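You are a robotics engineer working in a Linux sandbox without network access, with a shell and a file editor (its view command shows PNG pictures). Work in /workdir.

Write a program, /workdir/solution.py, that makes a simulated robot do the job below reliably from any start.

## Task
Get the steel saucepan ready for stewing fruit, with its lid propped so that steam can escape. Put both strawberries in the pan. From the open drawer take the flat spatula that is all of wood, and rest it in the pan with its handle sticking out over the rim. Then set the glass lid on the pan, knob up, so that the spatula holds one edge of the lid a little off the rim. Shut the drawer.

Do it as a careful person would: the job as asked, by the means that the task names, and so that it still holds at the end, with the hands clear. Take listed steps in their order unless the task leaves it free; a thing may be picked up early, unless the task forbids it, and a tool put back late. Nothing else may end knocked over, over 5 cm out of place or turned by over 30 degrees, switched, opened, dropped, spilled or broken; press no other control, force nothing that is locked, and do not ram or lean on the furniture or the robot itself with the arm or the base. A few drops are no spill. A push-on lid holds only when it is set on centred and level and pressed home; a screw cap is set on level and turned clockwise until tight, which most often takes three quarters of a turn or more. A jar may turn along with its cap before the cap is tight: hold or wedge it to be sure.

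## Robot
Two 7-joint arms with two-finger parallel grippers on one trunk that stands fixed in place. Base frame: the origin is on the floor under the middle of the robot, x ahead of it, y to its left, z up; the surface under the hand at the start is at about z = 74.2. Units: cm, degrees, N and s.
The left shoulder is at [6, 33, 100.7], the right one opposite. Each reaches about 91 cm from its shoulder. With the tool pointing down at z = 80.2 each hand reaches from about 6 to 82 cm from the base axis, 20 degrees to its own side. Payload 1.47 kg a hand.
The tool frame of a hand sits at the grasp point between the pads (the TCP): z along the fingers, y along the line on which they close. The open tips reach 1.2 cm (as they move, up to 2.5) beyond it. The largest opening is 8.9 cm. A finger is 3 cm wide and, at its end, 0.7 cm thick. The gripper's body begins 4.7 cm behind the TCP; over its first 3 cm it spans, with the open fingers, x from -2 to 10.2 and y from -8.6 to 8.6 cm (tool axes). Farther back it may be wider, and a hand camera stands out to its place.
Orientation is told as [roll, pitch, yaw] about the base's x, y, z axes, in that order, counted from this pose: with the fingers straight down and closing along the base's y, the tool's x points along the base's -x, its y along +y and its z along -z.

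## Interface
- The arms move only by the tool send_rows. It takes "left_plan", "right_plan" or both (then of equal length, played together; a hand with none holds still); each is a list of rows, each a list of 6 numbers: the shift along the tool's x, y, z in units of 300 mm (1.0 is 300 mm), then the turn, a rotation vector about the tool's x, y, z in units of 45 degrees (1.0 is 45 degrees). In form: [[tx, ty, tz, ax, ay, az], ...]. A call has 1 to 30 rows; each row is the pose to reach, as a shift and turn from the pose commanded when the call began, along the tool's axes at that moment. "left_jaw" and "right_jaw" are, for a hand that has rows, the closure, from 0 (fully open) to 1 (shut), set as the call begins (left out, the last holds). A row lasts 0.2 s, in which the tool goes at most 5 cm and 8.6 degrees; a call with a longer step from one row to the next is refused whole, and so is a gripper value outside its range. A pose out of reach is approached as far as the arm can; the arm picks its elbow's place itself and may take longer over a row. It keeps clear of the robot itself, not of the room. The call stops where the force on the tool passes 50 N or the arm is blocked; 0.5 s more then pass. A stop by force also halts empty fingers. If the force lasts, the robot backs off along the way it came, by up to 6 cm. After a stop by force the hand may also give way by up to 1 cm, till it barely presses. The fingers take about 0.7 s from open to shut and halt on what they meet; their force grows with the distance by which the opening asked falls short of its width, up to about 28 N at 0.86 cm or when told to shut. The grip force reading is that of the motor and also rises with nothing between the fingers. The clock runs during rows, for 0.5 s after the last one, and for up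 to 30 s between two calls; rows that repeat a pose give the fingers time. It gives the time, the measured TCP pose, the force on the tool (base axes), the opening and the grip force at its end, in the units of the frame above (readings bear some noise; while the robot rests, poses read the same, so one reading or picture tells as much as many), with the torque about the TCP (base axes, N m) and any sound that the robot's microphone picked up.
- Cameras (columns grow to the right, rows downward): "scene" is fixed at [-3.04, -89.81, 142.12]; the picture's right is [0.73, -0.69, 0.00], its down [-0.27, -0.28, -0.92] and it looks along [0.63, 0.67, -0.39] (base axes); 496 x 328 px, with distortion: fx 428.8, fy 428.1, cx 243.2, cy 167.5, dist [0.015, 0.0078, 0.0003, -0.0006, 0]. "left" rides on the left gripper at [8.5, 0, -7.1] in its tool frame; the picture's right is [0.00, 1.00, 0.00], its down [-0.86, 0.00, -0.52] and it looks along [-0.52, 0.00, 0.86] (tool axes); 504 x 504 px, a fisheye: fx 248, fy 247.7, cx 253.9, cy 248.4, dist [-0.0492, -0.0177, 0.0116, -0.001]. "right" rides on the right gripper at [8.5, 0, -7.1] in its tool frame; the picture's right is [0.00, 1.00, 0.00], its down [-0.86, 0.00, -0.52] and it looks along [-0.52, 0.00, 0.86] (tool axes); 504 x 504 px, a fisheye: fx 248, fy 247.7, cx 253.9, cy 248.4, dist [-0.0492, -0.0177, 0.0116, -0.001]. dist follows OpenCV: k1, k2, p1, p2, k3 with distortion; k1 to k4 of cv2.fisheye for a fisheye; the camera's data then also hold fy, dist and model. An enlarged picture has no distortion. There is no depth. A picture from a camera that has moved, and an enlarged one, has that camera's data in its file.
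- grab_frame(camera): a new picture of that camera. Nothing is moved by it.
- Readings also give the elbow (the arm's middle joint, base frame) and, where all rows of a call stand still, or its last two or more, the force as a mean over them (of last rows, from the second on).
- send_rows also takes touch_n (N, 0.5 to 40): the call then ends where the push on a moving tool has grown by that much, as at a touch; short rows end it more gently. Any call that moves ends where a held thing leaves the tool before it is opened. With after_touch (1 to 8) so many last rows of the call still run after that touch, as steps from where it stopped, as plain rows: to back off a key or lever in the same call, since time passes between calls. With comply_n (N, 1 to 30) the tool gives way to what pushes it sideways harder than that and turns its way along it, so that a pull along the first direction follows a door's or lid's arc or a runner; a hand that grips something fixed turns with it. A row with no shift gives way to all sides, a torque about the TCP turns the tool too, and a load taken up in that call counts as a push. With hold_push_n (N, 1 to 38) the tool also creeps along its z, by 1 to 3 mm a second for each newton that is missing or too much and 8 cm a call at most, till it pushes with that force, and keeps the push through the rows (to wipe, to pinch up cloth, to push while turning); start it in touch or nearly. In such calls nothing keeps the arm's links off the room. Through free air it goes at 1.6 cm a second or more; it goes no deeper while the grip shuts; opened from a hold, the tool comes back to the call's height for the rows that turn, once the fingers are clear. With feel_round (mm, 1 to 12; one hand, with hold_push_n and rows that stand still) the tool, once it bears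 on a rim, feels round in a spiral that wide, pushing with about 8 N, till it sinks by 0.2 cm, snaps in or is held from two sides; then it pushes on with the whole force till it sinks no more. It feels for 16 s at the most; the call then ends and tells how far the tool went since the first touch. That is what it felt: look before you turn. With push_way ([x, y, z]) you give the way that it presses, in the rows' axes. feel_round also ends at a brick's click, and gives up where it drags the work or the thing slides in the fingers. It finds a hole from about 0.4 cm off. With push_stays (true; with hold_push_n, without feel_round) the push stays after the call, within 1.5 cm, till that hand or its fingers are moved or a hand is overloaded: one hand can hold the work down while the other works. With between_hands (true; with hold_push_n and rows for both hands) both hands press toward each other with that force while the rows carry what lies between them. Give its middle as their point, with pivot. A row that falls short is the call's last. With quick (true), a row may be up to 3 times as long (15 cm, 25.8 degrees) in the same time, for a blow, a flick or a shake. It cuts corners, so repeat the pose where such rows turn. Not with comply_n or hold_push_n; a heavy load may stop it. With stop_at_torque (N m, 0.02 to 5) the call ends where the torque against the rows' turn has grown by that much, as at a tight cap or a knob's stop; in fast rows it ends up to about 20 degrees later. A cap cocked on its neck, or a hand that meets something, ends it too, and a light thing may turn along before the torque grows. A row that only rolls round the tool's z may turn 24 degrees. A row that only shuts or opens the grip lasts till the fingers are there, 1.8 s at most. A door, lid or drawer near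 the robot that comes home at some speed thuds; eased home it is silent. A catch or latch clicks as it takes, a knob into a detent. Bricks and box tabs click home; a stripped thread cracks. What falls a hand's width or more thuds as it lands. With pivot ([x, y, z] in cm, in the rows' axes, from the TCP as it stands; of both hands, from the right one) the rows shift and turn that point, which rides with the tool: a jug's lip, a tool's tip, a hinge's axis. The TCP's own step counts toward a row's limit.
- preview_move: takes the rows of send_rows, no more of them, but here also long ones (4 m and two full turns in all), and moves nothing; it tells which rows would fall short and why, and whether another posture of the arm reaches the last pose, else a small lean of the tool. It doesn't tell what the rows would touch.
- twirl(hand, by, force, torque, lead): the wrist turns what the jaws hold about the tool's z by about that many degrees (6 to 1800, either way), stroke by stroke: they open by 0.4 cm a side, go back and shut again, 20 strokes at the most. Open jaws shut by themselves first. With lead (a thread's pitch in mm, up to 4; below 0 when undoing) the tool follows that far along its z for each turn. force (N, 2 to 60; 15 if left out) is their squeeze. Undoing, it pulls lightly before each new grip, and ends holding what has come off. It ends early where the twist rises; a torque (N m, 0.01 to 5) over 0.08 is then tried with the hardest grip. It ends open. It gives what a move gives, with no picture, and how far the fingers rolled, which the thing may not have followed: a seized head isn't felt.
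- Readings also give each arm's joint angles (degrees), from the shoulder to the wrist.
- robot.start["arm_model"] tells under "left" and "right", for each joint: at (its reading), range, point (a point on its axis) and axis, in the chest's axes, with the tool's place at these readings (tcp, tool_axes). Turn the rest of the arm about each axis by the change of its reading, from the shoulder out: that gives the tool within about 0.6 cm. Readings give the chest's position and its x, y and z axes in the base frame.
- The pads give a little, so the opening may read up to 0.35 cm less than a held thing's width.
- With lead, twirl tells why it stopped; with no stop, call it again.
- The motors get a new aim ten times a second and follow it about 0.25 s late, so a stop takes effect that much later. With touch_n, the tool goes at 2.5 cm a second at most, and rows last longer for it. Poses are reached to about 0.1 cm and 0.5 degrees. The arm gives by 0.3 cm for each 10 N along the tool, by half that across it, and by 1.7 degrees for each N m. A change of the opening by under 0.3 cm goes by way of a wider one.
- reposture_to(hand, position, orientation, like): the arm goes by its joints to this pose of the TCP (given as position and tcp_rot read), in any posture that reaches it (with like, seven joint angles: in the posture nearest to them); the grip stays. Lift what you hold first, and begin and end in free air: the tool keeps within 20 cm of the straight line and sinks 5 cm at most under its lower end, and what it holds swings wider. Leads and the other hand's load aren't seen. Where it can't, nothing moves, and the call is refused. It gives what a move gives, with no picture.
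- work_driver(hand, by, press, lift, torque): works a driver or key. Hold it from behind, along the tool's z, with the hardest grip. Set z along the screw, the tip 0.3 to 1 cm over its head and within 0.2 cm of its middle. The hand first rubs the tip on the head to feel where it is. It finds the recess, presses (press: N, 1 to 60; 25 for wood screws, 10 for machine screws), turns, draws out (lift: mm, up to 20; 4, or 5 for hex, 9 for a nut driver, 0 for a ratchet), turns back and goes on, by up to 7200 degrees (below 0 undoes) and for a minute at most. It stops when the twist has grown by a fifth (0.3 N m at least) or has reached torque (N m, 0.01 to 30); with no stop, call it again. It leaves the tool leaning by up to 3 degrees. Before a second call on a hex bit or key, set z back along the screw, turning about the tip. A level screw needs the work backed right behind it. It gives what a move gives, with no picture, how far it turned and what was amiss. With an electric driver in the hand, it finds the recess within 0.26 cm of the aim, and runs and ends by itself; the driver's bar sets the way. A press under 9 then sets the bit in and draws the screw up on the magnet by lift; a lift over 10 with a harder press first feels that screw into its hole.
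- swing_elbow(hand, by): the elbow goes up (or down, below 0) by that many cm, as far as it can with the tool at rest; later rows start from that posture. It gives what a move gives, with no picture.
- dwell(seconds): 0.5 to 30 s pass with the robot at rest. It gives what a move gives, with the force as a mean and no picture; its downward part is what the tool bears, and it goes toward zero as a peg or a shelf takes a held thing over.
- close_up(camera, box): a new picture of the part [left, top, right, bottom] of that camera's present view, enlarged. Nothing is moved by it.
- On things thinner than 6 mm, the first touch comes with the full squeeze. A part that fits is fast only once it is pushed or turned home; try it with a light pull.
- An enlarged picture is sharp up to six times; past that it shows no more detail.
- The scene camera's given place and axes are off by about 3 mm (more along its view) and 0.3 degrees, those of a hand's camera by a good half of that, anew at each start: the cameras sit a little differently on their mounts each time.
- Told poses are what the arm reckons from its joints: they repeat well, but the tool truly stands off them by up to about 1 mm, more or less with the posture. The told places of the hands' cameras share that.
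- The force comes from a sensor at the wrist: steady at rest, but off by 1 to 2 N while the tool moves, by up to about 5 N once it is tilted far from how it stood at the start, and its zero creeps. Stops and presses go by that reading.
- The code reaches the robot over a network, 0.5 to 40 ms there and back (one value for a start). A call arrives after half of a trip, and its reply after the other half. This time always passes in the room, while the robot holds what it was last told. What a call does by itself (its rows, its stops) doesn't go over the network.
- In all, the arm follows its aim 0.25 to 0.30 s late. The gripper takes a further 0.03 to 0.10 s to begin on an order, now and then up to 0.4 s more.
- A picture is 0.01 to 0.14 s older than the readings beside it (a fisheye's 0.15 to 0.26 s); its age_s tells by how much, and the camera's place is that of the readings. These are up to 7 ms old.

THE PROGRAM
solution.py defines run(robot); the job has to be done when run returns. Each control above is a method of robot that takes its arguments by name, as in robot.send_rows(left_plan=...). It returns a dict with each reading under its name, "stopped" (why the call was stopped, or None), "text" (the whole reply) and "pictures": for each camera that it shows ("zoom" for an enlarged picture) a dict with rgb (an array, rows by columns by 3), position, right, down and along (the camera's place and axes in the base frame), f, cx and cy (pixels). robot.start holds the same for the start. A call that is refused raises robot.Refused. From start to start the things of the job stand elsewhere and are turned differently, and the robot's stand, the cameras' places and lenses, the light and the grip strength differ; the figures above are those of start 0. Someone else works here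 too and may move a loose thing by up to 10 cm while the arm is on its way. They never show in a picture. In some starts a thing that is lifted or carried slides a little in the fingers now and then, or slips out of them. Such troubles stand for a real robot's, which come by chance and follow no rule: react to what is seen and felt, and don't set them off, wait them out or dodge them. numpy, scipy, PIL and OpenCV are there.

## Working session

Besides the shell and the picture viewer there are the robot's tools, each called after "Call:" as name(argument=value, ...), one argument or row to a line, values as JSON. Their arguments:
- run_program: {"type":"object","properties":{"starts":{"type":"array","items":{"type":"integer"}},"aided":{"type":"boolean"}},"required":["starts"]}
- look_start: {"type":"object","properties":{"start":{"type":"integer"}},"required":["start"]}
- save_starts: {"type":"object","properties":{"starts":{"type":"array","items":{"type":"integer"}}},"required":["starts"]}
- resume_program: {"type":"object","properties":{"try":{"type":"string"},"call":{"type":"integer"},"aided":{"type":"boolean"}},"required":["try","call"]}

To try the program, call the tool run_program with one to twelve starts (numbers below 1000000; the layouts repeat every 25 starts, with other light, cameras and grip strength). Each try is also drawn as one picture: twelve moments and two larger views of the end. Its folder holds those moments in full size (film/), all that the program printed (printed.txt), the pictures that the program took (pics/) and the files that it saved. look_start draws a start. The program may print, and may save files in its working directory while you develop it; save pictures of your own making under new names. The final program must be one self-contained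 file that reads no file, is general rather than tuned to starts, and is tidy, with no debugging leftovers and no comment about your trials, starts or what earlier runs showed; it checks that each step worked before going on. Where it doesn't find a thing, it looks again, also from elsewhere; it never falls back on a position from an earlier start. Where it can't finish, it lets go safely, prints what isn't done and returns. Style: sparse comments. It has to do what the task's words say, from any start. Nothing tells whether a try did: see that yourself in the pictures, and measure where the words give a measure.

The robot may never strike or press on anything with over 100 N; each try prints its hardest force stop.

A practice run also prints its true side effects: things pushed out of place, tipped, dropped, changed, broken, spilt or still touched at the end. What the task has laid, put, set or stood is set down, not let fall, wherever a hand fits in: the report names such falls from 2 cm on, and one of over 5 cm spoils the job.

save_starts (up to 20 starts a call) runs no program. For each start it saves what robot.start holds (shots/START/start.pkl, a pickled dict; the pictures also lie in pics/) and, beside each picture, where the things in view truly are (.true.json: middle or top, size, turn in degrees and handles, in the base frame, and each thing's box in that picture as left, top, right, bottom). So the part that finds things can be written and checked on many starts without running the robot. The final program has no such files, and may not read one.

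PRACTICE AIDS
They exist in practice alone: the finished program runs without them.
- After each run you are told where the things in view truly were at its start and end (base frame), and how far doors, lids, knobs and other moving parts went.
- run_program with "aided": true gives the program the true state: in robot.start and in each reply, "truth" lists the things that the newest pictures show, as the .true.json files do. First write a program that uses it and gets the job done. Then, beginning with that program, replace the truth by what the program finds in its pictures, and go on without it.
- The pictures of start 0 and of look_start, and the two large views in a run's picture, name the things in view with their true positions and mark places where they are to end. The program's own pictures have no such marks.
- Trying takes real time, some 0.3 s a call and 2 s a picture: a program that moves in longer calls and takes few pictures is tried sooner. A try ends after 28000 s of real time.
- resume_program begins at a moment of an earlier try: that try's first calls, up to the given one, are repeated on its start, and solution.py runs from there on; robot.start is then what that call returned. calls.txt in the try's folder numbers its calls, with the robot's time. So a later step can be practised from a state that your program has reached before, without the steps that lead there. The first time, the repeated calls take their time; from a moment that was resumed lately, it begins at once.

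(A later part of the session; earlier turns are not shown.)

```bash
cd /workdir; cat src/e_job.py; cat dev/trace.py
```

```text
# ---------------------------------------------------------------- the job

class Job:
    """Each step looks at how things stand, makes one attempt, and raises Trouble unless it sees that it is done."""

    def __init__(self, robot):
        self.robot, self.room = robot, Room()
        self.arms = self.left, self.right = Arm(robot, "left", self.room), Arm(robot, "right", self.room)
        self.left.partner, self.right.partner = self.right, self.left
        self.sweeps = self.relays = 0
        self.spatula_lifted = False
        self.pan_view = None

    def complete(self, step):
        for _ in range(ATTEMPTS):
            try:
                step()
                return True
            except (Trouble, self.robot.Refused) as trouble:
                print(f"{step.__name__}: {trouble}")
                self.recover()
        return False

    def recover(self):
        """Puts back what the hands hold and lifts them clear."""
        for arm in self.arms:
            with suppress(Trouble, self.robot.Refused):
                self.lift_clear(arm)
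                if arm.load:
                    first, *rest = arm.load.way_back
                    arm.travel(first)
                    arm.feel(*rest, shift(-0.3 * Z) @ rest[-1], force=2)
                    arm.let_go(arm.width + 1.3)
                    self.lift_clear(arm)

    def lift_clear(self, arm):
        if arm.squeeze > 1 and not arm.load:
            arm.let_go(arm.width + 1.0)
        if self.room.front is not None and arm.clearance(arm.aim[None], arm.points())[0] < 3:
            arm.withdraw()

    # ------------------------------------------------------------ looking round

    def sweep(self):
        """Views of the whole counter and drawer from high above them, each time from other places."""
        ahead, aside = ((0, 0), (6, -7), (-5, 7))[self.sweeps % 3]
        self.sweeps += 1
        views = []
        if self.room.front is not None:
            for arm in self.arms:
                arm.park()
        for arm in self.arms:
            for x, y, lean in ((43, 14, 32), (56, 42, 30)):
                arm.move(tool_pose(vec(x + ahead, (y + aside) * arm.side, COUNTER_TOP + 30), 0, lean), width=0.5)
                views.append(arm.look())
            arm.move(arm.parking_pose())
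        return views

    def survey(self):
        room = self.room
        first_views = []
        if self.sweeps == 0:
            first_views = [arm.look() for arm in self.arms]
            for arm in sorted(self.arms, key=lambda arm: -arm.side * arm.aim[1, 3]):
                arm.move(shift(vec(40, 36 * arm.side, COUNTER_TOP + 31) - place_of(arm.aim)) @ arm.aim)
            for arm in self.arms:
                arm.face_forward()
        views = self.sweep()
        room.edge = needed(find_counter_edge(first_views + views), "the counter is not in sight")
        room.front, room.end = needed(find_drawer(first_views + views, room.edge), "the drawer is not in sight")
        room.clutter = Clutter(views, room)
        room.lid = needed(find_flat_lid(views, counter_grid(room, 0.7)), "the lid is not in sight")
        pan = needed(find_pan(views, counter_grid(room, 0.7)), "the pan is not in sight")
        room.pan, room.pan_handle = pan, needed(find_pan_handle(views, pan), "the pan's handle is not in sight")
        room.berries = find_all_berries(views, room)

    def relocate_pan(self, arm, view):
        """Finds the pan anew, if need be from elsewhere. Gives how far it is from where it was thought to be."""
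        room, views = self.room, []
        pan = find_pan([view], level_grid(room.pan, 1.4, 0.7))
        for swing in (40, -40, 0):
            if pan is None or len(views) < 2 and norm(pan - room.pan) > 1.3:
                views.append(arm.look_down_on(room.pan, swing))
                pan = find_pan(views, level_grid(room.pan, 14, 0.7))
        moved = needed(pan, "the pan is not in sight") - room.pan
        if norm(moved) > 1.3:
            room.pan_handle = needed(find_pan_handle(views, pan), "the pan's handle is not in sight")
            room.berries = [berry + moved * room.in_pan(berry) for berry in room.berries]
        room.pan = pan
        return norm(moved)

    # ------------------------------------------------------------ strawberries

    def put_berries_in(self):
        room = self.room
        for _ in range(3 * BERRY_COUNT):
            if len(room.berries) < BERRY_COUNT:
                arm = min(self.arms, key=lambda arm: norm(room.pan - arm.shoulder))
                views = self.sweep() + [arm.look_down_on(room.pan)]
                self.relocate_pan(arm, views[-1])
                room.berries = find_all_berries(views, room)
                if len(room.berries) < BERRY_COUNT:
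                    raise Trouble("a strawberry is not in sight")
            loose = [berry for berry in room.berries if not room.in_pan(berry)]
            if not loose:
                return
            self.move_berry(min(loose, key=lambda berry: norm(berry - self.left.shoulder)))
        raise Trouble("the strawberries do not stay in the pan")

    def move_berry(self, berry):
        """Puts it in the pan, or within reach of the other arm if that one gets deeper into the pan."""
        room = self.room
        others = [other for other in room.berries if other is not berry]
        arm = min(self.arms, key=lambda arm: norm(berry - arm.shoulder))
        arm.partner.park()
        view, room.berries = arm.look_down_on(berry), others
        berry, axis = needed(self.berry_near(view, berry), "the strawberry is gone")
        spatula_side = self.right.bearing(room.pan) + 180
        grips = {arm: plan_berry_grasp(arm, berry, axis)[2] for arm in self.arms}
        takers = [arm for arm in self.arms if grips[arm] < max(POOR_GRIP, grips[arm.partner])]
        releases = {arm: plan_berry_release(arm, 1.3 * Z, 3.9, spatula_side) for arm in self.arms}
        falls = {arm: max(release[1], 1.5) + 0.45 * (arm not in takers) + norm(berry - arm.shoulder) / 1000
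                 for arm, release in releases.items() if release}
        if not takers or not falls:
            raise Trouble("a strawberry or the pan is out of reach")
        putter = min(falls, key=falls.get)
        arm = putter if putter in takers else putter.partner
        with room.assuming(berries=others + [berry]):
            arm.partner.park()
        held = self.take_berry(arm, berry, axis)
        width = arm.width + 0.8
        way = None if arm is putter or self.relays >= 2 * BERRY_COUNT else plan_berry_relay(arm, held, axis, width)
        if way is None:
            for tolerance in (0.3, 0.7, 1.0, 1.3):
                way, _ = needed(plan_berry_release(arm, held, width, spatula_side), "the pan is out of reach")
                arm.travel(way[-1])
                if self.relocate_pan(arm, arm.look()) < tolerance:
                    break
            else:
                raise Trouble("the pan's place is not certain")
        else:
            self.relays += 1
        self.set_berry_down(arm, way, width)

    def set_berry_down(self, arm, way, width):
        room, spot = self.room, place_of(way[0])
        arm.travel(way[-1])
        if arm.feel(way[1], force=3) and not arm.is_at(way[1], 1.0):
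            raise Trouble("something is in the strawberry's way")
        arm.feel(way[0], force=1.5, speed=1.2)
        arm.let_go(width)
        arm.move(way[-1], speed=8)
        view = arm.look_down_on(room.pan if room.in_pan(spot) else spot)
        if room.in_pan(spot):
            self.relocate_pan(arm, view)
        room.berries = ([middle for middle, _ in find_berries(view, room) if norm((middle - spot)[:2]) < 14]
                        + [other for other in room.berries if norm((other - spot)[:2]) > 14])
        if len(room.berries) != BERRY_COUNT:
            room.berries = []

    def berry_near(self, view, spot):
        """Middle and axis of the loose berry that is nearest to the spot and not accounted for, or None."""
        loose = [(middle, axis) for middle, axis in find_berries(view, self.room)
                 if norm(middle - spot) < 13 and not self.room.in_pan(middle)
                 and all(norm(middle - other) > 2 for other in self.room.berries)]
        return min(loose, key=lambda found: norm(found[0] - spot), default=None)

    def take_berry(self, arm, berry, axis):
        """Gives the berry's place in the tool frame."""
        room = self.room
        for leeway in (1.0, 1.2, 1.4, 1.7, 2.0, 2.0):
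            pose, width, _ = plan_berry_grasp(arm, berry, axis)
            hover = backed_off(needed(pose, "no grip on the strawberry"), [7], 0.8)[0]
            with room.assuming(berries=room.berries + [berry]):
                arm.travel(hover, width)
            found = self.berry_near(arm.look(), berry)
            if found and norm(found[0] - berry) < 1.2 and abs(sin(found[1] - axis)) <= leeway ** 2 / 4:
                berry, pose = found[0], shift(found[0] - berry) @ pose
                arm.feel(*backed_off(pose, (5, 0), 0.8), force=2.5)
                found = self.berry_near(arm.look(), berry)
                if found and norm(found[0] - berry) < leeway and arm.is_at(pose, 0.5) and arm.pinch(4.3, 2.2):
                    held = apply(inverse(arm.aim), berry[None])[0]
                    arm.load = Load(held + 1.7 * np.array([X, -X, Z]), arm.width, backed_off(arm.aim, (4, 0), 0.8))
                    arm.back_off(4, 0.8)
                    return held
                arm.grip(width)
                arm.move(backed_off(pose, [7], 0.8)[0], speed=8)
                found = None
            berry, axis = found or needed(self.berry_near(arm.look_down_on(berry), berry), "the strawberry is gone")
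        raise Trouble("the strawberry could not be gripped")

    # ------------------------------------------------------------ spatula

    def watch_pan(self):
        """The left hand's view of the pan, from the side of the right hand's work."""
        pan = self.room.pan
        self.left.aim_camera(pan + 9 * Z, self.right.bearing(pan) + 90, 33, 25)
        return self.left.look()

    def check_load(self, outline, points, grip):
        """Looks at the right hand's load over the pan. Gives the grip as it is now."""
        arm = self.right
        views = without_bright_colours([arm.look(), self.left.look()])
        if not pan_looks_the_same(self.pan_view, views[1], self.room.pan):
            raise Trouble("the pan has been moved")
        grip = find_grip(views, outline, arm.pose, grip)
        arm.load.points = apply(inverse(grip), points)
        return grip

    def look_for_spatula(self, spot, fallen):
        """One view serves while it lies flat; after a fall it takes three."""
        room, arm = self.room, self.right
        height = COUNTER_TOP if spot[0] > room.edge and spot[2] > COUNTER_UNDERSIDE else DRAWER_FLOOR
        views = []
        for side in (0, 1, -1) if fallen else (0,):
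            if height == COUNTER_TOP:
                views.append(arm.look_down_on(spot, 90 * side))
            else:
                place = vec(room.edge - 17 + 5 * abs(side), spot[1] + 8 * side, COUNTER_TOP + 10 + 4 * fallen)
                arm.travel(tool_pose(place, 0, 12 - 12 * abs(side)), 2.6)
                views.append(arm.look())
        flat = find_flat_spatula(views, room, spot, height)
        stray = find_stray_spatula(views, spot, height) if fallen else None
        return flat if stray is None or flat is not None and ends_of(stray)[:, 2].max() < height + 2.2 else stray

    def locate_spatula(self, near, fallen):
        """Looks where it was last, then along the drawer and along the counter."""
        room = self.room
        spots = [vec(room.edge + depth, room.end + beside, COUNTER_TOP)
                 for depth, beside in ((-9, 13), (-9, 33), (-9, 53), (12, 13), (12, -12), (12, 38))]
        if near is not None:
            spots = [near] + sorted(spots, key=lambda spot: norm((spot - near)[:2]))
        for spot in spots:
            with suppress(Trouble):
                return needed(self.look_for_spatula(spot, fallen), "not there")
        raise Trouble("the spatula is not in sight")

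    def spatula_rests(self):
        room, arm = self.room, self.right
        views = [arm.look_down_on(room.pan, 40), self.watch_pan()]
        self.relocate_pan(arm, views[0])
        room.spatula, self.pan_view = find_resting_spatula(views, room.pan), views[1]
        return room.spatula is not None

    def rest_spatula(self):
        room, arm = self.room, self.right
        fallen = self.spatula_lifted
        if fallen and self.spatula_rests():
            return
        self.pan_view = self.watch_pan()
        spatula = self.locate_spatula(arm.load_left_at if fallen else None, fallen)
        for _ in range(3):
            grip = self.take_spatula(spatula, fallen)
            way, cost = plan_spatula_rest(arm, grip)
            will_do = cost < 10 or way is not None and surface_under(spatula) == COUNTER_TOP
            pose = None if will_do else plan_spatula_regrip(arm, grip)
            if pose is None and way is not None:
                break
            self.lay_spatula_down(needed(pose, "no room to change the grip on the spatula"))
            spatula, fallen = self.locate_spatula(arm.load_left_at, False), False
        else:
            raise Trouble("no grip on the spatula reaches the pan")
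        for _ in range(4):
            arm.travel(way[-1])
            before, grip = grip, self.check_load(spatula_outline(0.45), spatula_points(), grip)
            if alike(before, grip, 0.7, 2):
                break
            way = needed(plan_spatula_rest(arm, grip)[0], "the spatula no longer reaches the pan")
        arm.travel(way[-1])
        arm.move(way[2], speed=7)
        arm.feel(way[1], shift(-1.5 * Z) @ way[0], force=1.5, speed=1.5)
        if not arm.is_at(way[0], 3.0, 10):
            raise Trouble("something is in the spatula's way")
        arm.let_go(3.0)
        room.spatula = arm.aim @ inverse(grip)
        arm.withdraw()
        if not self.spatula_rests():
            raise Trouble("the spatula does not rest in the pan")

    def take_spatula(self, spatula, fallen):
        """Gives the tool's pose in the spatula's frame."""
        for _ in range(6):
            grip = plan_spatula_grasp(self.right, spatula)
            if grip is None:
                self.slide_spatula(spatula)
            elif (gripped := self.close_on_spatula(spatula, grip)) is not None:
                return self.lift_spatula(gripped)
            spatula = self.locate_spatula(place_of(spatula @ shift(SPATULA_LENGTH / 2 * X)), fallen)
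        raise Trouble("the spatula could not be gripped")

    def close_on_spatula(self, spatula, grip):
        """Gives the pose in which it is gripped, or None if it is not where it was seen."""
        room, arm = self.room, self.right

        def sighting():
            now = find_spatula_again(arm.look(), room, spatula)
            return now if now is not None and alike(now @ grip, spatula @ grip, 1.2, 4) else None

        with room.assuming(spatula=spatula):
            arm.travel(backed_off(spatula @ grip, [7], 0.6)[0], 2.6)
        spatula = sighting()
        if spatula is None:
            return None
        deepest, near, high, hover = backed_off(spatula @ grip, (-0.6, 1.2, 5, 7), 0.6)
        if not arm.feel(high, near, force=2.5) and arm.feel(deepest, force=2.5, speed=1.2):
            arm.move(shift(0.08 * Z) @ arm.aim)
        if arm.is_at(spatula @ grip, 0.75) and sighting() is not None:
            arm.grip(0, 2)
            if 0.8 < arm.width < 2.2:
                return spatula
            arm.grip(2.6)
        arm.move(hover, speed=8)
        return None

    def lift_spatula(self, spatula):
        arm = self.right
        grip = inverse(spatula) @ arm.aim
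        if surface_under(spatula) == DRAWER_FLOOR:
            way = needed(plan_drawer_exit(arm, arm.aim, grip), "no way out of the drawer")
        else:
            way = list(backed_off(arm.aim, [4], 0.3))
        arm.load = Load(apply(inverse(grip), spatula_points()), arm.width, way[::-1] + [arm.aim])
        self.spatula_lifted = True
        arm.move(*way, speed=9)
        return grip

    def slide_spatula(self, spatula):
        """Draws it, under the shut fingertips, away from the drawer's wall and out from under the counter."""
        arm = self.right
        if surface_under(spatula) != DRAWER_FLOOR or not lies_flat(spatula):
            raise Trouble("no grip on the spatula")
        pose, by = needed(plan_spatula_slide(arm, spatula), "the spatula is out of reach")
        above = shift(12 * Z) @ pose
        arm.travel(above, 0.5)
        arm.feel(shift(1.2 * Z) @ pose, force=2.5)
        if arm.feel(shift(-0.7 * Z) @ pose, force=2.5, speed=1.5) and arm.is_at(pose, 0.5):
            arm.send([arm.aim] * 4 + list(interpolate([arm.aim, shift(by) @ arm.aim], 0.4, 2)), hold_push_n=5)
            arm.aim = arm.pose
        arm.move(shift((above[2, 3] - arm.aim[2, 3]) * Z) @ arm.aim, speed=10)

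    def lay_spatula_down(self, pose):
        arm = self.right
        arm.travel(shift(4 * Z) @ pose)
        arm.feel(shift(-0.6 * Z) @ pose, force=2, speed=1.8)
        arm.let_go(2.8)
        arm.back_off(6, 0.5)

    # ------------------------------------------------------------ lid

    def lid_target(self):
        room = self.room
        shaft = apply(room.spatula, vec(np.arange(10, SPATULA_LENGTH, 0.2), 0, 0)) - room.pan
        return propped_lid(room.pan, azimuth_of(shaft[abs(norm(shaft[:, :2]) - PAN_INNER).argmin()]))

    def lid_is_propped(self):
        room, target = self.room, self.lid_target()
        with room.assuming(lid=target):
            views = [self.right.look_down_on(room.pan, 40), self.watch_pan()]
        room.lid, spatula = find_raised_lid(views, target), find_resting_spatula(views, room.pan)
        if room.lid is None or spatula is None:
            return False
        room.spatula = spatula
        return alike(room.lid, self.lid_target(), 1.3, 7)

    def locate_lid(self, near):
        room, arm = self.room, self.right
        for spot in (near, room.pan, near - 20 * Y):
            views = [arm.look_down_on(spot, swing) for swing in (0, 90, -90)]
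            lid = find_flat_lid(views, level_grid(spot, 32, 0.7))
            if lid is not None or (lid := find_stray_lid(views, spot)) is not None:
                return lid
        return needed(find_flat_lid(self.sweep(), counter_grid(room, 0.7)), "the lid is not in sight")

    def prop_lid(self):
        room, arm = self.room, self.right
        if room.lid is None:
            if self.lid_is_propped():
                return
            room.lid = self.locate_lid(arm.load_left_at)
            if not room.in_pan(place_of(room.lid)):
                room.spatula = None
        if room.spatula is None:
            self.rest_spatula()
        grip = self.take_lid()
        for _ in range(4):
            way = needed(plan_lid_rest(arm, grip, self.lid_target()), "the lid does not reach the pan")
            arm.travel(way[-1])
            before, grip = grip, self.check_load(lid_outline(0.25, 60), lid_points(), grip)
            if alike(before, grip, 0.3, 2):
                break
        arm.feel(way[1], shift(-1.5 * Z) @ way[0], force=2.5, speed=1.5)
        if not arm.is_at(way[0], 2.0):
            raise Trouble("something is in the lid's way")
        arm.let_go(6.0)
        room.lid = arm.aim @ inverse(grip)
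        arm.withdraw()
        if not self.lid_is_propped():
            raise Trouble("the lid does not lie as it should")

    def take_lid(self):
        """Gives the tool's pose in the lid's frame."""
        room, arm = self.room, self.right

        def lid_stays(tolerance):
            if room.lid[2, 3] == COUNTER_TOP:
                seen = find_flat_lid([arm.look()], level_grid(place_of(room.lid), 1.4, 0.7))
            else:
                seen = find_raised_lid([arm.look(), self.left.look()], room.lid)
            if seen is None or not alike(seen @ grip, room.lid @ grip, tolerance, 8):
                return False
            room.lid = seen
            return True

        for _ in range(4):
            lid = room.lid
            with room.assuming(lid=None):
                grip = needed(plan_lid_grasp(arm, lid, self.lid_target()), "no grip on the lid")
            arm.travel(backed_off(room.lid @ grip, [7], 0.7)[0], 6.5)
            if lid_stays(1.2):
                high, pose, hover = backed_off(room.lid @ grip, (5, 0, 7), 0.7)
                arm.feel(high, pose, force=3)
                if arm.is_at(pose, 0.5) and lid_stays(0.7):
                    arm.grip(0, 2)
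                    if abs(arm.width - 2 * KNOB_RADIUS) < 0.5:
                        grip, room.lid = inverse(room.lid) @ pose, None
                        grip = grip @ shift(apply(inverse(grip), KNOB_HEIGHT * Z[None])[0] * Y)
                        arm.load = Load(apply(inverse(grip), lid_points()), arm.width, backed_off(pose, (3, 0), 0))
                        arm.back_off(3, 0)
                        return grip
                    arm.grip(6.5)
                arm.move(hover, speed=8)
            room.lid = self.locate_lid(place_of(room.lid))
        raise Trouble("the lid could not be gripped")

    # ------------------------------------------------------------ drawer

    def shut_drawer(self):
        room, arm = self.room, self.right
        y = np.clip(arm.shoulder[1] + 30, room.end + 10, room.end + DRAWER_WIDTH - 10)
        shut = room.edge + FRONT_SETBACK

        def fingertips_at(x):
            tips = vec(x, y, DRAWER_FRONT_TOP - 3.5)
            nearness = np.interp(x, (shut - 32, shut - 10), (0, 1))
            return tool_pose(tips, 0.5 * (1 - nearness) * arm.bearing(tips), 12 + 43 * nearness) @ shift(-2.5 * Z)

        self.left.park()
        start = fingertips_at(room.front - 4.5)
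        arm.travel(backed_off(start, [7], 0.3)[0], 0.5)
        if arm.feel(start, force=5):
            raise Trouble("the hand met something in front of the drawer")
        if not arm.feel(*map(fingertips_at, np.linspace(room.front - 4, shut - 3, 8)), force=15):
            arm.feel(fingertips_at(shut + 1), force=5, speed=1.2)
        room.front = apply(arm.pose, hand_parts(0.5)[0])[:, 0].max()
        arm.back_off(8, 1)
        if room.front < shut - 1.0:
            raise Trouble("the drawer stopped short")


def run(robot):
    job = Job(robot)
    steps = [(job.survey, "finding the things"), (job.put_berries_in, "both strawberries in the pan"),
             (job.rest_spatula, "spatula resting in the pan"), (job.prop_lid, "lid propped on the spatula"),
             (job.shut_drawer, "drawer shut")]
    while steps and job.complete(steps[0][0]):
        steps.pop(0)
    if job.room.front is not None:
        for arm in job.arms:
            with suppress(Trouble, robot.Refused):
                arm.park()
    print("Not done: " + "; ".join(name for _, name in steps) if steps else "Done.")


# ---- development tracing (not part of the final program)
import pickle as _pickle, time as _time, traceback as _tb, sys as _sys
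class _Trace:
    def __init__(s, robot):
        s.t0=_time.time(); s.r=robot; s.start=robot.start; s.Refused=robot.Refused; s.pics=[]; s.f=open('trace.txt','w'); s.n=0; s.h='right'
        s.truth=robot.start.get('truth'); s.last={}; s.reply=robot.start
        for c,p in robot.start.get('pictures',{}).items(): s.keep(c,p,robot.start,'start')
    def keep(s,c,p,r,who):
        q=dict(p); q['rgb']=cv2.imencode('.png',p['rgb'])[1]
        st={k:v for k,v in s.reply.items() if k.endswith(('_position','_tcp_rot','_width'))}
        s.pics.append(dict(n=s.n,cam=c,pic=q,truth=r.get('truth'),state=st,who=who))
    def note(s,*a):
        print(*a,file=s.f,flush=True)
    def __getattr__(s,name):
        fn=getattr(s.r,name)
        def call(**kw):
            who='/'.join(f.name for f in _tb.extract_stack()[:-1] if f.name not in('_run_module_as_main','_run_code','<module>','run','_run','call','send','main','<lambda>','attempt','<listcomp>','follow','complete'))[-60:]
            if s.n>900 or _time.time()-s.t0>1500: raise SystemExit('CAP')
            r=fn(**kw); s.n+=1
            if 'left_position' in r: s.reply=r
            if r.get('truth'): s.truth=r['truth']
            for c,p in r.get('pictures',{}).items(): s.keep(c,p,r,who)
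            if name=='preview_move':
                if 'short' in r['text']: s.note(s.n,who,'PREVIEW',r['text'][:200])
            elif name=='dwell' and 'look' in who: pass
            elif name in('send_rows','reposture_to','dwell'):
                h=s.h=kw.get('hand') or ('left' if 'left_plan' in kw else 'right' if 'right_plan' in kw else s.h)
                ex=[l[:150] for l in r['text'].split('\n') if not l.startswith(('time_s','left_','right_','chest','left joints','right joints','stops so'))]
                s.note(s.n,'t%.0f'%r['time_s'],who,h[0],r[h+'_position'],r[h+'_tcp_rot'],'F',r[h+'_ft_force'],'w',r[h+'_gripper_width'],r[h+'_grip_force'],'j',[int(j) for j in r[h+'_joint angles']],*ex)
            else: s.note(s.n,who,name,kw.get('camera'))
            for t in r.get('truth') or []:
                if t['name'] in('strawberry','saucepan','saucepan lid','wooden spatula','centre top drawer'):
                    k=t['name']+str(t.get('size',[0,''])[1]); v=np.array(t['centre']+[t.get('yaw',0)/10,t.get('tilt',0)/10])
                    if k not in s.last or abs(v-s.last[k]).max()>0.15:
                        s.last[k]=v; s.note('        TRUE',k,t['centre'],t.get('yaw'),t.get('tilt'))
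            return r
        return call
def _show(v):
    if isinstance(v,np.ndarray) and v.shape==(4,4): return '%s az%.0f el%.0f tilt%.0f'%(np.round(v[:3,3],1).tolist(),azimuth_of(v[:3,0]),np.degrees(np.arcsin(v[2,0])),np.degrees(np.arccos(min(1,abs(v[2,2])))))
    if isinstance(v,(list,tuple)): return '('+' '.join(_show(x) for x in v)+')'
    return 'None' if v is None else str(np.round(np.float64(v),1).tolist())
def _wrap(name):
    fn=globals()[name]
    def call(*a,**k):
        DBG.clear(); r=fn(*a,**k)
        v=r@shift(SPATULA_LENGTH/2*X) if 'spatula' in name and r is not None else r
        TR.note('    SEE',name[5:],_show(v),'|',*['%.2f'%d for d in DBG[:6]]); return r
    globals()[name]=call
for _n in [n for n in globals() if n.startswith('find_') and n!='find_round_thing' or n=='pan_looks_the_same']: _wrap(_n)
_run=run
def run(robot):
    global print, TR
    t=TR=_Trace(robot)
    import builtins, signal
    signal.alarm(1700)
    def print(*a,**k):
        builtins.print(*a,**k)
        if 'file' not in k: builtins.print('PRINT',*a,file=t.f,flush=True)
    try: _run(t)
    except Exception as e:
        print('CRASH',repr(e)[:200],[(f.name,f.lineno) for f in _tb.extract_tb(e.__traceback__)][-5:])
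    finally:
        t.note('cpu',_time.process_time()); _pickle.dump(t.pics,open('log.pkl','wb'))
```

```bash
cd /workdir; cat src/a_geom.py src/d_plan.py
```

```text
"""Strawberries into the saucepan, wooden spatula over its rim, lid propped on that, drawer shut.

Lengths are in cm and angles in degrees. A pose is a 4 x 4 matrix in the base frame.
"""
from contextlib import contextmanager, suppress
from copy import copy
from functools import lru_cache, partial
from itertools import combinations, product

import cv2
import numpy as np
from numpy.linalg import inv as inverse
from scipy import ndimage
from scipy.spatial.transform import Rotation

X, Y, Z = np.eye(3)
ATTEMPTS = 8

# Kitchen
COUNTER_TOP, COUNTER_UNDERSIDE = 91.0, 86.8
DRAWER_FLOOR, DRAWER_WALL_TOP, DRAWER_FRONT_TOP = 74.2, 83.5, 86.5
DRAWER_WIDTH, FRONT_THICKNESS, FRONT_SETBACK = 78.2, 2.1, 1.6

# Things
RIM_TOP, PAN_FLOOR = COUNTER_TOP + 9.25, COUNTER_TOP + 0.4
PAN_OUTER, PAN_INNER, PAN_HANDLE_END = 8.85, 8.25, 25.5
LID_RADIUS, LID_BAND_HEIGHT, KNOB_RADIUS, KNOB_HEIGHT = 9.0, 1.0, 2.05, 5.2
BERRY_COUNT, BERRY_RADIUS = 2, 1.55
SPATULA_LENGTH, SHAFT_RADIUS = 29.7, 0.55
SPATULA_OUTLINE = ((0, 0.5, 4.0, 5.5, 7.0, 8.0, 24.0, 27.5, 29.0, 29.7),
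                   (2.3, 2.75, 2.8, 2.1, 0.8, 0.6, 0.6, 0.9, 0.85, 0.4))

# Robot
OPENING = 8.87
UPPER_ARM, FOREARM, FOREARM_BEND = 29.77, 35.12, 12.75
HAND_LENGTH, WRIST_OFFSET = 24.68, 7.62
CAMERA_PLACE, CLEAREST_SIGHT = np.array([8.5, 0, -7.1]), np.array([-0.225, 0, 0.974])


class Trouble(Exception):
    """A step did not go as planned."""


def needed(value, complaint):
    if value is None:
        raise Trouble(complaint)
    return value


# ---------------------------------------------------------------- geometry

def norm(v):
    return np.linalg.norm(v, axis=-1)


def unit(v):
    return v / (norm(v)[..., None] + 1e-9)


def dot(a, b):
    return np.sum(a * b, axis=-1)


def vec(*parts):
    return np.stack(np.broadcast_arrays(*parts), axis=-1).astype(float)


def wrap(angle):
    return (angle + 180) % 360 - 180


def sin(angle):
    return np.sin(np.radians(angle))


def cos(angle):
    return np.cos(np.radians(angle))


def heading(azimuth):
    return vec(cos(azimuth), sin(azimuth), 0)


def azimuth_of(v):
    return np.degrees(np.arctan2(v[..., 1], v[..., 0]))


def grid(*axes):
    return [a.ravel().astype(float) for a in np.meshgrid(*axes, indexing="ij")]


def shift(v):
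    v = np.asarray(v, float)
    pose = np.tile(np.eye(4), v.shape[:-1] + (1, 1))
    pose[..., :3, 3] = v
    return pose


def turn(axis, angle):
    vectors = np.radians(np.asarray(angle, float))[..., None] * axis
    pose = shift(np.zeros_like(vectors))
    pose[..., :3, :3] = Rotation.from_rotvec(vectors).as_matrix()
    return pose


def place_of(pose):
    return pose[..., :3, 3]


def apply(pose, points):
    return points @ np.swapaxes(pose[..., :3, :3], -1, -2) + pose[..., None, :3, 3]


def difference(a, b):
    """Shift and rotation vector that lead from pose a to pose b, in a's axes."""
    step = inverse(a) @ b
    return place_of(step), Rotation.from_matrix(step[:3, :3]).as_rotvec(degrees=True)


def alike(a, b, distance, angle):
    move, twist = difference(a, b)
    return norm(move) < distance and norm(twist) < angle


def interpolate(poses, step, step_angle):
    """Poses along the given way, without its first."""
    way = []
    for a, b in zip(poses, poses[1:]):
        move, twist = difference(a, b)
        count = int(max(1, np.ceil(norm(move) / step), np.ceil(norm(twist) / step_angle)))
        part = np.arange(1, count + 1) / count
        way.extend(a @ shift(part[:, None] * move) @ turn(twist, part))
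    return np.array(way)


def tool_pose(place, azimuth, lean=0.0, roll=0.0):
    """Tool with its camera side toward the azimuth, the fingers leaning that way from straight down."""
    return shift(place) @ turn(Z, azimuth) @ turn(Y, -np.asarray(lean)) @ turn(X, 180 + np.asarray(roll))


def block(low, high, spacing=1.0):
    """Points on the faces of a box."""
    axes = [np.linspace(a, b, int(np.ceil((b - a) / spacing)) + 1) for a, b in zip(low, high)]
    points = vec(*grid(*axes))
    return points[(np.isclose(points, low) | np.isclose(points, high)).any(axis=1)]


def ring(radius, height, count):
    return radius * heading(np.arange(count) * 360 / count) + height * Z


def fingertip_reach(width):
    return np.interp(width, (2.0, 3.4, 4.4, 6.0, 7.5, OPENING), (2.5, 2.45, 2.35, 2.1, 1.7, 1.2))


def hand_parts(width):
    """Surface points of the convex parts of a hand, in the tool frame."""
    half, tip = width / 2, fingertip_reach(width)
    openings = (0, 1.84, 3.43, 4.4, OPENING)
    knuckle = vec(0, np.interp(width, openings, (5.2, 6.0, 6.8, 7.2, 8.7)),
                  np.interp(width, openings, (-3.7, -4.1, -4.6, -5.0, -6.8)))
    link = np.vstack([np.linspace(vec(0, half + 1.5, tip - 4.4), knuckle, 6),
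                      np.linspace(knuckle, vec(0, 5.0, knuckle[2] - 2.8), 4)])
    finger = [block((-1.5, half, tip - 4.5), (1.5, half + 0.7, tip), 1.5),
              block((-0.8, half + 0.7, tip - 5.0), (0.8, half + 1.35, tip - 1.0), 2.0),
              np.vstack([link + 0.7 * X, link - 0.7 * X])]
    around = np.arange(0, 360, 15)
    body = [vec(middle + thick * np.sign(cos(around)) * abs(cos(around)) ** 0.5,
                wide * np.sign(sin(around)) * abs(sin(around)) ** 0.5, z)
            for z, middle, thick, wide in np.linspace((-4.7, 0.3, 2.4, 5.2), (-15.5, 0, 3.8, 4.6), 10)]
    return finger + [part * (1, -1, 1) for part in finger] + [
        np.vstack(body),
        block((-5.8, -1.7, -12.0), (-3.4, 1.7, -8.1), 1.3),
        block((7.4, -1.4, -10.0), (11.0, 1.4, -6.6), 1.8)]


@lru_cache(maxsize=None)
def hand_points(width):
    return np.vstack(hand_parts(width))


def spatula_points():
    """Spatula frame: origin at the blade's end, x toward the handle, z off the blade's face."""
    along = np.linspace(0, SPATULA_LENGTH, 31)
    half = np.interp(along, *SPATULA_OUTLINE)
    return np.vstack([vec(along, side * half, 0) for side in (-1, 0, 1)])


def ends_of(spatula):
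    return apply(spatula, vec((0, SPATULA_LENGTH), 0, 0))


def surface_under(spatula):
    return DRAWER_FLOOR if ends_of(spatula)[:, 2].min() < COUNTER_UNDERSIDE else COUNTER_TOP


def lies_flat(spatula):
    return np.allclose(ends_of(spatula)[:, 2], surface_under(spatula) + SHAFT_RADIUS, atol=0.1)


def resting_spatula(pan, azimuth, tip_radius=6.9, skew=0.0, tip_height=0.0):
    """Pose of the spatula with its blade in the pan and its shaft on the rim at the azimuth."""
    run, rise = tip_radius + PAN_INNER + 0.1, RIM_TOP - PAN_FLOOR - 0.2 - np.abs(tip_height)
    slope = np.degrees(np.arctan2(rise, run) + SHAFT_RADIUS / np.hypot(rise, run))
    on_rim = vec(pan[0], pan[1], RIM_TOP) + (PAN_INNER + 0.1) * heading(azimuth)
    return shift(on_rim) @ turn(Z, azimuth + skew) @ shift(vec(-run, 0, -rise)) @ turn(Y, -slope)


def lid_points():
    """Lid frame: origin in the middle of its lowest edge, z through the knob."""
    return np.vstack([ring(LID_RADIUS, LID_BAND_HEIGHT, 48), ring(8.0, 0, 48), ring(4.0, 1.0, 16)])


def box_gap(points, low, high):
    outside = np.maximum(np.subtract(low, points), np.subtract(points, high))
    return norm(np.maximum(outside, 0)) + np.minimum(outside.max(axis=-1), 0)


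def tube_gap(points, centre, inner, outer, bottom, top):
    radial = vec(norm(points[..., :2] - centre[:2]), points[..., 2])
    return box_gap(radial, (inner, bottom), (outer, top))


def rod_gap(points, a, b, radius):
    part = np.clip(dot(points - a, b - a) / dot(b - a, b - a), 0, 1)
    return norm(points - a - part[..., None] * (b - a)) - radius


class Room:
    """Where things were last seen, and how far points are from them."""

    def __init__(self):
        self.edge = None          # x of the counter's front edge
        self.front = None         # x of the drawer front's outer face
        self.end = None           # y of the drawer front's right end
        self.pan = None
        self.pan_handle = None    # azimuth
        self.lid = None           # pose; None while it is in a hand
        self.spatula = None       # likewise
        self.berries = []
        self.clutter = None       # map of the distance to other things on the counter

    @contextmanager
    def assuming(self, **things):
        before = {name: getattr(self, name) for name in things}
        vars(self).update(things)
        try:
            yield
        finally:
            vars(self).update(before)

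    def gap(self, points):
        """Distance to the nearest thing; what things stand on counts as a little lower than it is."""
        far, sunk = 1e3, 0.6
        edge, front, right, left = self.edge, self.front, self.end, self.end + DRAWER_WIDTH
        boxes = [((edge, -far, COUNTER_UNDERSIDE), (far, far, COUNTER_TOP - sunk)),
                 ((edge + 4, -far, DRAWER_WALL_TOP + 0.5), (far, far, COUNTER_UNDERSIDE)),
                 ((front, right, 70), (front + FRONT_THICKNESS, left, DRAWER_FRONT_TOP)),
                 ((front + 1, right + 2.9, 70), (front + 3.2, left - 2.9, DRAWER_WALL_TOP)),
                 ((front + 1, right + 2.9, 70), (far, right + 4.1, DRAWER_WALL_TOP)),
                 ((front + 1, left - 5, 70), (far, left - 2, DRAWER_WALL_TOP)),
                 ((front + 1, right + 2.9, 70), (far, left - 2.9, DRAWER_FLOOR - sunk))]
        if points[..., 2].min() > COUNTER_TOP:
            boxes = boxes[:1] + boxes[2:3]
        gaps = [box_gap(points, *box) for box in boxes]
        if self.pan is not None:
            out = heading(self.pan_handle)
            gaps.append(tube_gap(points, self.pan, PAN_INNER, PAN_OUTER, COUNTER_TOP, RIM_TOP))
            gaps.append(rod_gap(points, self.pan + 10 * out + 7.6 * Z,
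                                self.pan + (PAN_HANDLE_END - 1) * out + 8.8 * Z, 1.3))
        if self.lid is not None:
            lid = place_of(self.lid)
            gaps.append(tube_gap(points, lid, -far, LID_RADIUS, lid[2] - 1, lid[2] + 2.2))
            gaps.append(tube_gap(points, lid, -far, KNOB_RADIUS, lid[2], lid[2] + 5.8))
        if self.spatula is not None:
            tip, neck, end = apply(self.spatula, vec((1.5, 5, SPATULA_LENGTH), 0, 0))
            gaps += [rod_gap(points, neck, end, 0.8), rod_gap(points, tip, neck, 2.0)]
        gaps += [norm(points - berry) - 1.7 for berry in self.berries]
        return np.min(gaps, axis=0)

    def level_gap(self, points):
        """Distance to the pan, its handle and the lid, as seen from above."""
        flat, pan, out = points * (1, 1, 0), self.pan * (1, 1, 0), heading(self.pan_handle)
        gaps = [norm(flat - pan) - PAN_OUTER, rod_gap(flat, pan, pan + PAN_HANDLE_END * out, 1.3)]
        if self.lid is not None:
            gaps.append(norm(flat - place_of(self.lid) * (1, 1, 0)) - LID_RADIUS)
        return np.min(gaps, axis=0)

    def in_pan(self, point):
        return norm((point - self.pan)[:2]) < PAN_INNER

    def room_at(self, points):
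        """Level distance to the other things on the counter."""
        return np.full(points.shape[:-1], 20.0) if self.clutter is None else self.clutter.at(points)


# ---------------------------------------------------------------- plans

POOR_GRIP = 20


def backed_off(poses, distances, slant=0.5):
    """The poses drawn back by each distance, between straight up (slant 0) and along the tool (1)."""
    way = unit((1 - slant) * Z - slant * poses[..., :3, 2])
    return np.stack([shift(distance * way) @ poses for distance in distances], axis=-3)


def lowest_tip(poses, width):
    corners = vec(*grid((-1.5, 1.5), (-width / 2 - 0.7, width / 2 + 0.7), [fingertip_reach(width)]))
    return apply(poses, corners)[..., 2].min(axis=-1)


def plan_berry_grasp(arm, berry, axis):
    """Grasp pose, opening and cost. The pads close across the berry, or else end to end: aslant it pops out."""
    swing, lean = grid(np.arange(-90, 91, 7.5), np.arange(0, 56, 5))
    azimuth = arm.bearing(berry) + swing
    poses = tool_pose(berry, azimuth, lean) @ shift(vec(lean / 70, 0, 0))
    too_deep = berry[2] - BERRY_RADIUS + 0.3 - lowest_tip(poses, 3.2)
    poses = poses @ shift(vec(0, 0, -too_deep / cos(lean)))
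    outline = vec(*grid((-3, 0, 3), (-7.5, -3.5, 3.5, 7.5), [-3]))
    crowding = np.clip(1.5 - arm.room.room_at(apply(poses, outline)), 0, 4).sum(axis=1)
    skew = np.interp(abs(wrap(2 * (azimuth - axis))) / 2, (0, 15, 28, 38, 70, 80, 90), (0, 1.5, 7, 60, 60, 25, POOR_GRIP))
    cost = skew + abs(lean - 10) / 8 + abs(swing) * (1 + lean / 15) / 45 + crowding
    grasps = []
    for width, margin, squeezing_in in ((5.6, 0.8, 0), (4.8, 0.4, 8), (4.2, 0.0, 25)):
        best = arm.cheapest(backed_off(poses, (0, 2, 4.5, 8), 0.8), cost, hand_points(width), margin)
        if best is not None:
            grasps.append((poses[best], width, cost[best] + squeezing_in))
    return min(grasps, key=lambda grasp: grasp[2], default=(None, None, np.inf))


def blade_overlap(offset, azimuth):
    """How far a berry, at this offset from the pan's middle, is in the way of a spatula's blade."""
    beyond = -dot(offset, heading(azimuth))
    beside = abs(dot(offset, heading(azimuth + 90)))
    return np.clip(np.minimum(beyond - 0.6, 4.7 - beside), 0, None)


def plan_berry_release(arm, held, width, handle_azimuth):
    """Poses from the release of a berry, as low in the pan as the hand gets, back out of the pan."""
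    pan = arm.room.pan
    swing, lean, ahead, beside, fall = grid(np.arange(-90, 91, 15), np.arange(0, 51, 5), np.arange(-6, 5.1, 1),
                                            (-0.7, 0, 0.7), (0, 0.5, 1, 1.4, 1.8, 2.2, 2.6, 3, 3.5, 4.1))
    azimuth = arm.bearing(pan) + swing
    offset = ahead[:, None] * heading(azimuth) + beside[:, None] * heading(azimuth + 90)
    spot = pan * (1, 1, 0) + offset + vec(0, 0, PAN_FLOOR + BERRY_RADIUS + fall)
    cost = (5 * fall + 12 * np.clip(fall - 1.2, 0, None) + 2.5 * blade_overlap(offset, handle_azimuth)
            - 0.4 * dot(offset, heading(handle_azimuth)) + abs(swing) * (1 + lean / 15) / 60 + abs(lean - 12) / 20)
    for other in arm.room.berries:
        cost += 12 * np.clip(3.7 - norm((spot - other)[:, :2]), 0, None)
    ways = backed_off(tool_pose(spot, azimuth, lean) @ shift(-held), (0, 1.5, 3, 5, 7.5, 11), 0.3)
    ways[:, -1] = shift(-fall[:, None] * Z) @ ways[:, -1]
    points = np.vstack([hand_points(width), held + 1.5 * np.array([X, -X, Z, unit(Z - X)])])
    best = arm.cheapest(ways, cost, points, 0.45)
    return None if best is None else (ways[best], fall[best])


def plan_berry_relay(giver, held, axis, width):
    """Poses from setting a berry on bare counter, where the other arm can grip it well, back to above it."""
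    room, taker = giver.room, giver.partner
    depth, y, lean, swing = grid(np.arange(5, 24, 2), np.arange(-30, 31, 2), np.arange(0, 56, 5), np.arange(-60, 61, 20))
    spot = vec(room.edge + depth, y, COUNTER_TOP + BERRY_RADIUS)
    azimuth = giver.bearing(spot) + swing
    axis = axis + azimuth - azimuth_of(giver.aim[:3, 0])
    free = np.min([room.room_at(spot), room.level_gap(spot)] + [norm(spot - other) - 2 for other in room.berries], 0)
    cost = (np.clip(11 - free, 0, None) ** 2 / 4 + np.clip(norm(spot - taker.shoulder) - 60, 0, None) / 3
            + np.clip(9 - depth, 0, None) + abs(lean - np.degrees(np.arccos(-giver.aim[2, 2]))) / 15
            + abs(wrap(2 * (axis - taker.bearing(spot)))) / 30 + abs(swing) / 40)
    ways = backed_off(tool_pose(spot, azimuth, lean) @ shift(-held), (0, 1.2, 4, 7), 0.7)
    for _ in range(12):
        best = giver.cheapest(ways, cost, hand_points(width), 0.65)
        if best is None or plan_berry_grasp(taker, spot[best], axis[best])[2] < 0.7 * POOR_GRIP:
            return None if best is None else ways[best]
        cost += 50 * (norm(spot - spot[best]) < 3) * (swing == swing[best])
    return None


def spatula_grips():
    """Tool poses in the spatula's frame, and how much each is to be avoided."""
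    along, facing, lean = grid((9, 11, 13, 15, 17, 19, 21, 22.5, 24, 25.5, 27, 28), (180, 0), np.arange(0, 51, 5))
    grips = tool_pose(vec(along, 0, 0), facing, lean) @ shift(vec(np.minimum(lean / 15, 1.1), 0, 0))
    too_deep = 0.05 - SHAFT_RADIUS - lowest_tip(grips, 1.2)
    cost = lean / 12 + np.clip(along - 24, 0, None) / 3 + abs(along - 13) / 15
    return grips @ shift(vec(0, 0, -too_deep / cos(lean))), cost


def plan_spatula_rest(arm, grip):
    """Tool poses from the spatula's rest in the pan back to above it, and their cost."""
    room = arm.room
    azimuth = np.arange(0, 360, 10.0)
    rest = resting_spatula(room.pan, azimuth)
    on_rim = shift(17.5 * X)
    stages = [shift(rise * Z + out * heading(azimuth)) @ rest @ on_rim @ turn(Y, level) @ inverse(on_rim) @ grip
              for rise, out, level in ((0, 0, 0), (1.5, 0.3, 0), (3, 2, 10), (4.5, 3.5, 24))]
    ways = np.stack(stages, axis=1)
    cost = (arm.posture(ways[:, 0])[2] / 50) ** 2 + np.clip(30 - abs(wrap(azimuth - room.pan_handle)), 0, None) / 10
    for berry in room.berries:
        cost += 6 * blade_overlap(berry - room.pan, azimuth)
    if room.lid is not None:
        cost += np.clip(LID_RADIUS + 3 - norm(place_of(rest @ shift(SPATULA_LENGTH * X) - room.lid)[:, :2]), 0, 3) / 2
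    best = arm.cheapest(ways, cost, hand_points(3.0), 0.7)
    if best is None:
        return None, np.inf
    return ways[best], cost[best] + 2 * max(0, 2.5 - arm.slack(ways[best]).min())


def plan_drawer_exit(arm, start, grip):
    """Way on which the held spatula leaves the drawer: lift, draw back, raise the near end, slip out."""
    room = arm.room
    ends = ends_of(start @ inverse(grip))
    near, far = ends[np.argsort(ends[:, 0])]
    hinge = unit(np.cross(Z, far - near))
    points = np.vstack([hand_points(1.2)[::2], apply(inverse(grip), spatula_points())])
    beside = np.clip(room.end + 13 - start[1, 3], 0, 3) * Y
    best, best_score = None, 0
    for back, lift, pitch in zip(*grid((-1.5, 0, 2, 4, 7, 10), (6, 7.5), (0, 14, 20, 28))):
        lifted = shift(2.5 * Z) @ start
        drawn = shift(3.5 * Z - back * X + beside) @ start
        raised = shift(far + lift * Z - back * X + beside) @ turn(hinge, pitch) @ shift(-far) @ start
        excess = max(0, apply(raised, points)[:, 0].max() - room.edge + 2.5)
        freed = shift(-excess * X + Z) @ raised
        out = shift((COUNTER_TOP + 3.5 - apply(freed, points)[:, 2].min()) * Z) @ freed
        route = [lifted, drawn, raised, freed, out]
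        way = interpolate(route, 1.5, 4.0)
        if arm.slack(way).min() > 0:
            gaps = np.minimum(arm.clearance(way, points), 2.5)
            score = gaps.min() + 0.5 * gaps.mean() - pitch / 200
            if gaps.min() > 0.7 and score > best_score:
                best, best_score = route, score
    return best


def plan_spatula_grasp(arm, spatula):
    """A grip that can be taken where the spatula lies; if possible, one that also serves for resting it."""
    in_drawer = spatula[2, 3] < DRAWER_WALL_TOP
    grips, cost = spatula_grips()
    ways = backed_off(spatula @ grips, (0.3, 2, 4, 7, 10), 0.6)
    usable = (arm.slack(ways) > 0).all(axis=1)
    usable[usable] = usable.any() and (arm.clearance(ways[usable], hand_points(2.6)) > 0.7).all(axis=1)
    grips, cost = grips[usable], cost[usable]
    cost += [min(plan_spatula_rest(arm, grip)[1], 9 if in_drawer else 90) for grip in grips]
    if in_drawer:
        cost += 30 * np.clip(abs(grips[:, 0, 2]) - 0.3, 0, None)
        cost += np.clip(apply(spatula @ grips, hand_points(1.2))[..., 0].max(axis=1) - arm.room.edge + 4, 0, None) / 2
    for grip in grips[np.argsort(cost)[:8]]:
        if not in_drawer or plan_drawer_exit(arm, spatula @ grip, grip):
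            return grip
    return None


def plan_spatula_slide(arm, spatula):
    """Pose with the shut fingertips on the shaft, and the shift that makes room round it for a grip."""
    room = arm.room
    along, azimuth, lean = grid(np.arange(9, 28.6, 0.5), (90, 75, 60, 45), (0, -6, -12))
    spot = apply(spatula, vec(along, 0, SHAFT_RADIUS))
    poses = tool_pose(spot, azimuth, lean) @ shift(-fingertip_reach(0) * Z)
    cost = abs(spot[:, 0] - room.edge + 12) + (90 - azimuth) / 10 - lean / 2
    best = arm.cheapest(backed_off(poses, (0, 4, 8, 12)), cost, hand_points(0.5), 0.7)
    if best is None:
        return None
    outward = np.clip(ends_of(spatula)[:, 0].min() - room.front - 7, 0, 7)
    return poses[best], vec(-outward, np.clip(room.end + 13.2 - spot[best, 1], 0, 6), 0)


def plan_spatula_regrip(arm, grip):
    """Tool pose that lays the spatula on bare counter where it can be taken with a better grip."""
    room = arm.room
    grips, cost = spatula_grips()
    cost += [plan_spatula_rest(arm, better)[1] for better in grips]
    depth, y, swing = grid(np.arange(5, 26, 2), np.arange(-70, 71, 2), np.arange(-60, 61, 10))
    middle = vec(room.edge + depth, y, COUNTER_TOP + SHAFT_RADIUS)
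    spots = shift(middle) @ turn(Z, arm.bearing(middle) + 180 + swing) @ shift(-13 * X)
    outline = apply(spots, spatula_points()[::2])
    crowding = np.clip(2 - room.room_at(outline), 0, None).mean(axis=1)
    free = np.minimum(room.room_at(outline), room.level_gap(outline)).min(axis=1)
    spot_cost = abs(swing) / 5 + np.clip(6 - free, 0, None) + abs(depth - 12) / 8 + 40 * crowding
    usable = (room.level_gap(outline).min(axis=1) > 2) & (crowding < 0.3)
    spots, spot_cost = spots[usable], spot_cost[usable]
    for index in np.argsort(cost)[:40]:
        if np.isfinite(cost[index]) and len(spots):
            ways = np.concatenate([backed_off(spots @ g, (0.6, 7), 0.5) for g in (grip, grips[index])], axis=1)
            best = arm.cheapest(ways, spot_cost, hand_points(4.0), 0.7)
            if best is not None:
                return spots[best] @ grip
    return None


def lid_grip(azimuth, lean):
    """Tool pose on the knob, in the lid's frame."""
    grip = tool_pose(KNOB_HEIGHT * Z, azimuth, lean)
    too_deep = 3.3 - lowest_tip(grip, 2 * KNOB_RADIUS)
    return grip @ shift(vec(0, 0, -np.minimum(too_deep / cos(lean), 1.15)))


def propped_lid(pan, azimuth):
    """Pose of the lid on the rim and on a spatula whose handle leaves the pan at the azimuth."""
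    return (shift(vec(pan[0], pan[1], RIM_TOP + 0.2) + 0.4 * heading(azimuth))
            @ turn(heading(azimuth - 90), 7.0))


def plan_lid_rest(arm, grip, target):
    """Tool poses from the lid's rest at the target back to above it."""
    swing = np.arange(-60, 61, 10.0)
    spin = arm.bearing(place_of(target)) + swing - azimuth_of(grip[:3, 0])
    ways = backed_off(target @ turn(Z, spin) @ grip, (0, 2, 5), 0)
    best = arm.cheapest(ways, abs(swing) / 20, hand_points(6.0), 1.0)
    return None if best is None else ways[best]


def plan_lid_grasp(arm, lid, target):
    """The most upright grip on the knob with which the lid can be both taken and set at the target."""
    swing = np.arange(-60, 61, 10.0)
    azimuth = arm.bearing(place_of(lid)) + swing - azimuth_of(lid[:3, 0])
    for spare in (1.5, 0.3):
        for lean in np.arange(10, 66, 5.0):
            rest = plan_lid_rest(arm, lid_grip(0, lean), target)
            grips = lid_grip(azimuth, lean)
            ways = np.concatenate([backed_off(lid @ grips, (0, 7), 0.7), backed_off(lid @ grips, [4], 0)], axis=1)
            best = arm.cheapest(ways, abs(swing) / 20, hand_points(6.5), 1.0)
            if rest is not None and best is not None and arm.slack(np.vstack([rest, ways[best]])).min() > spare:
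                return grips[best]
    return None
```

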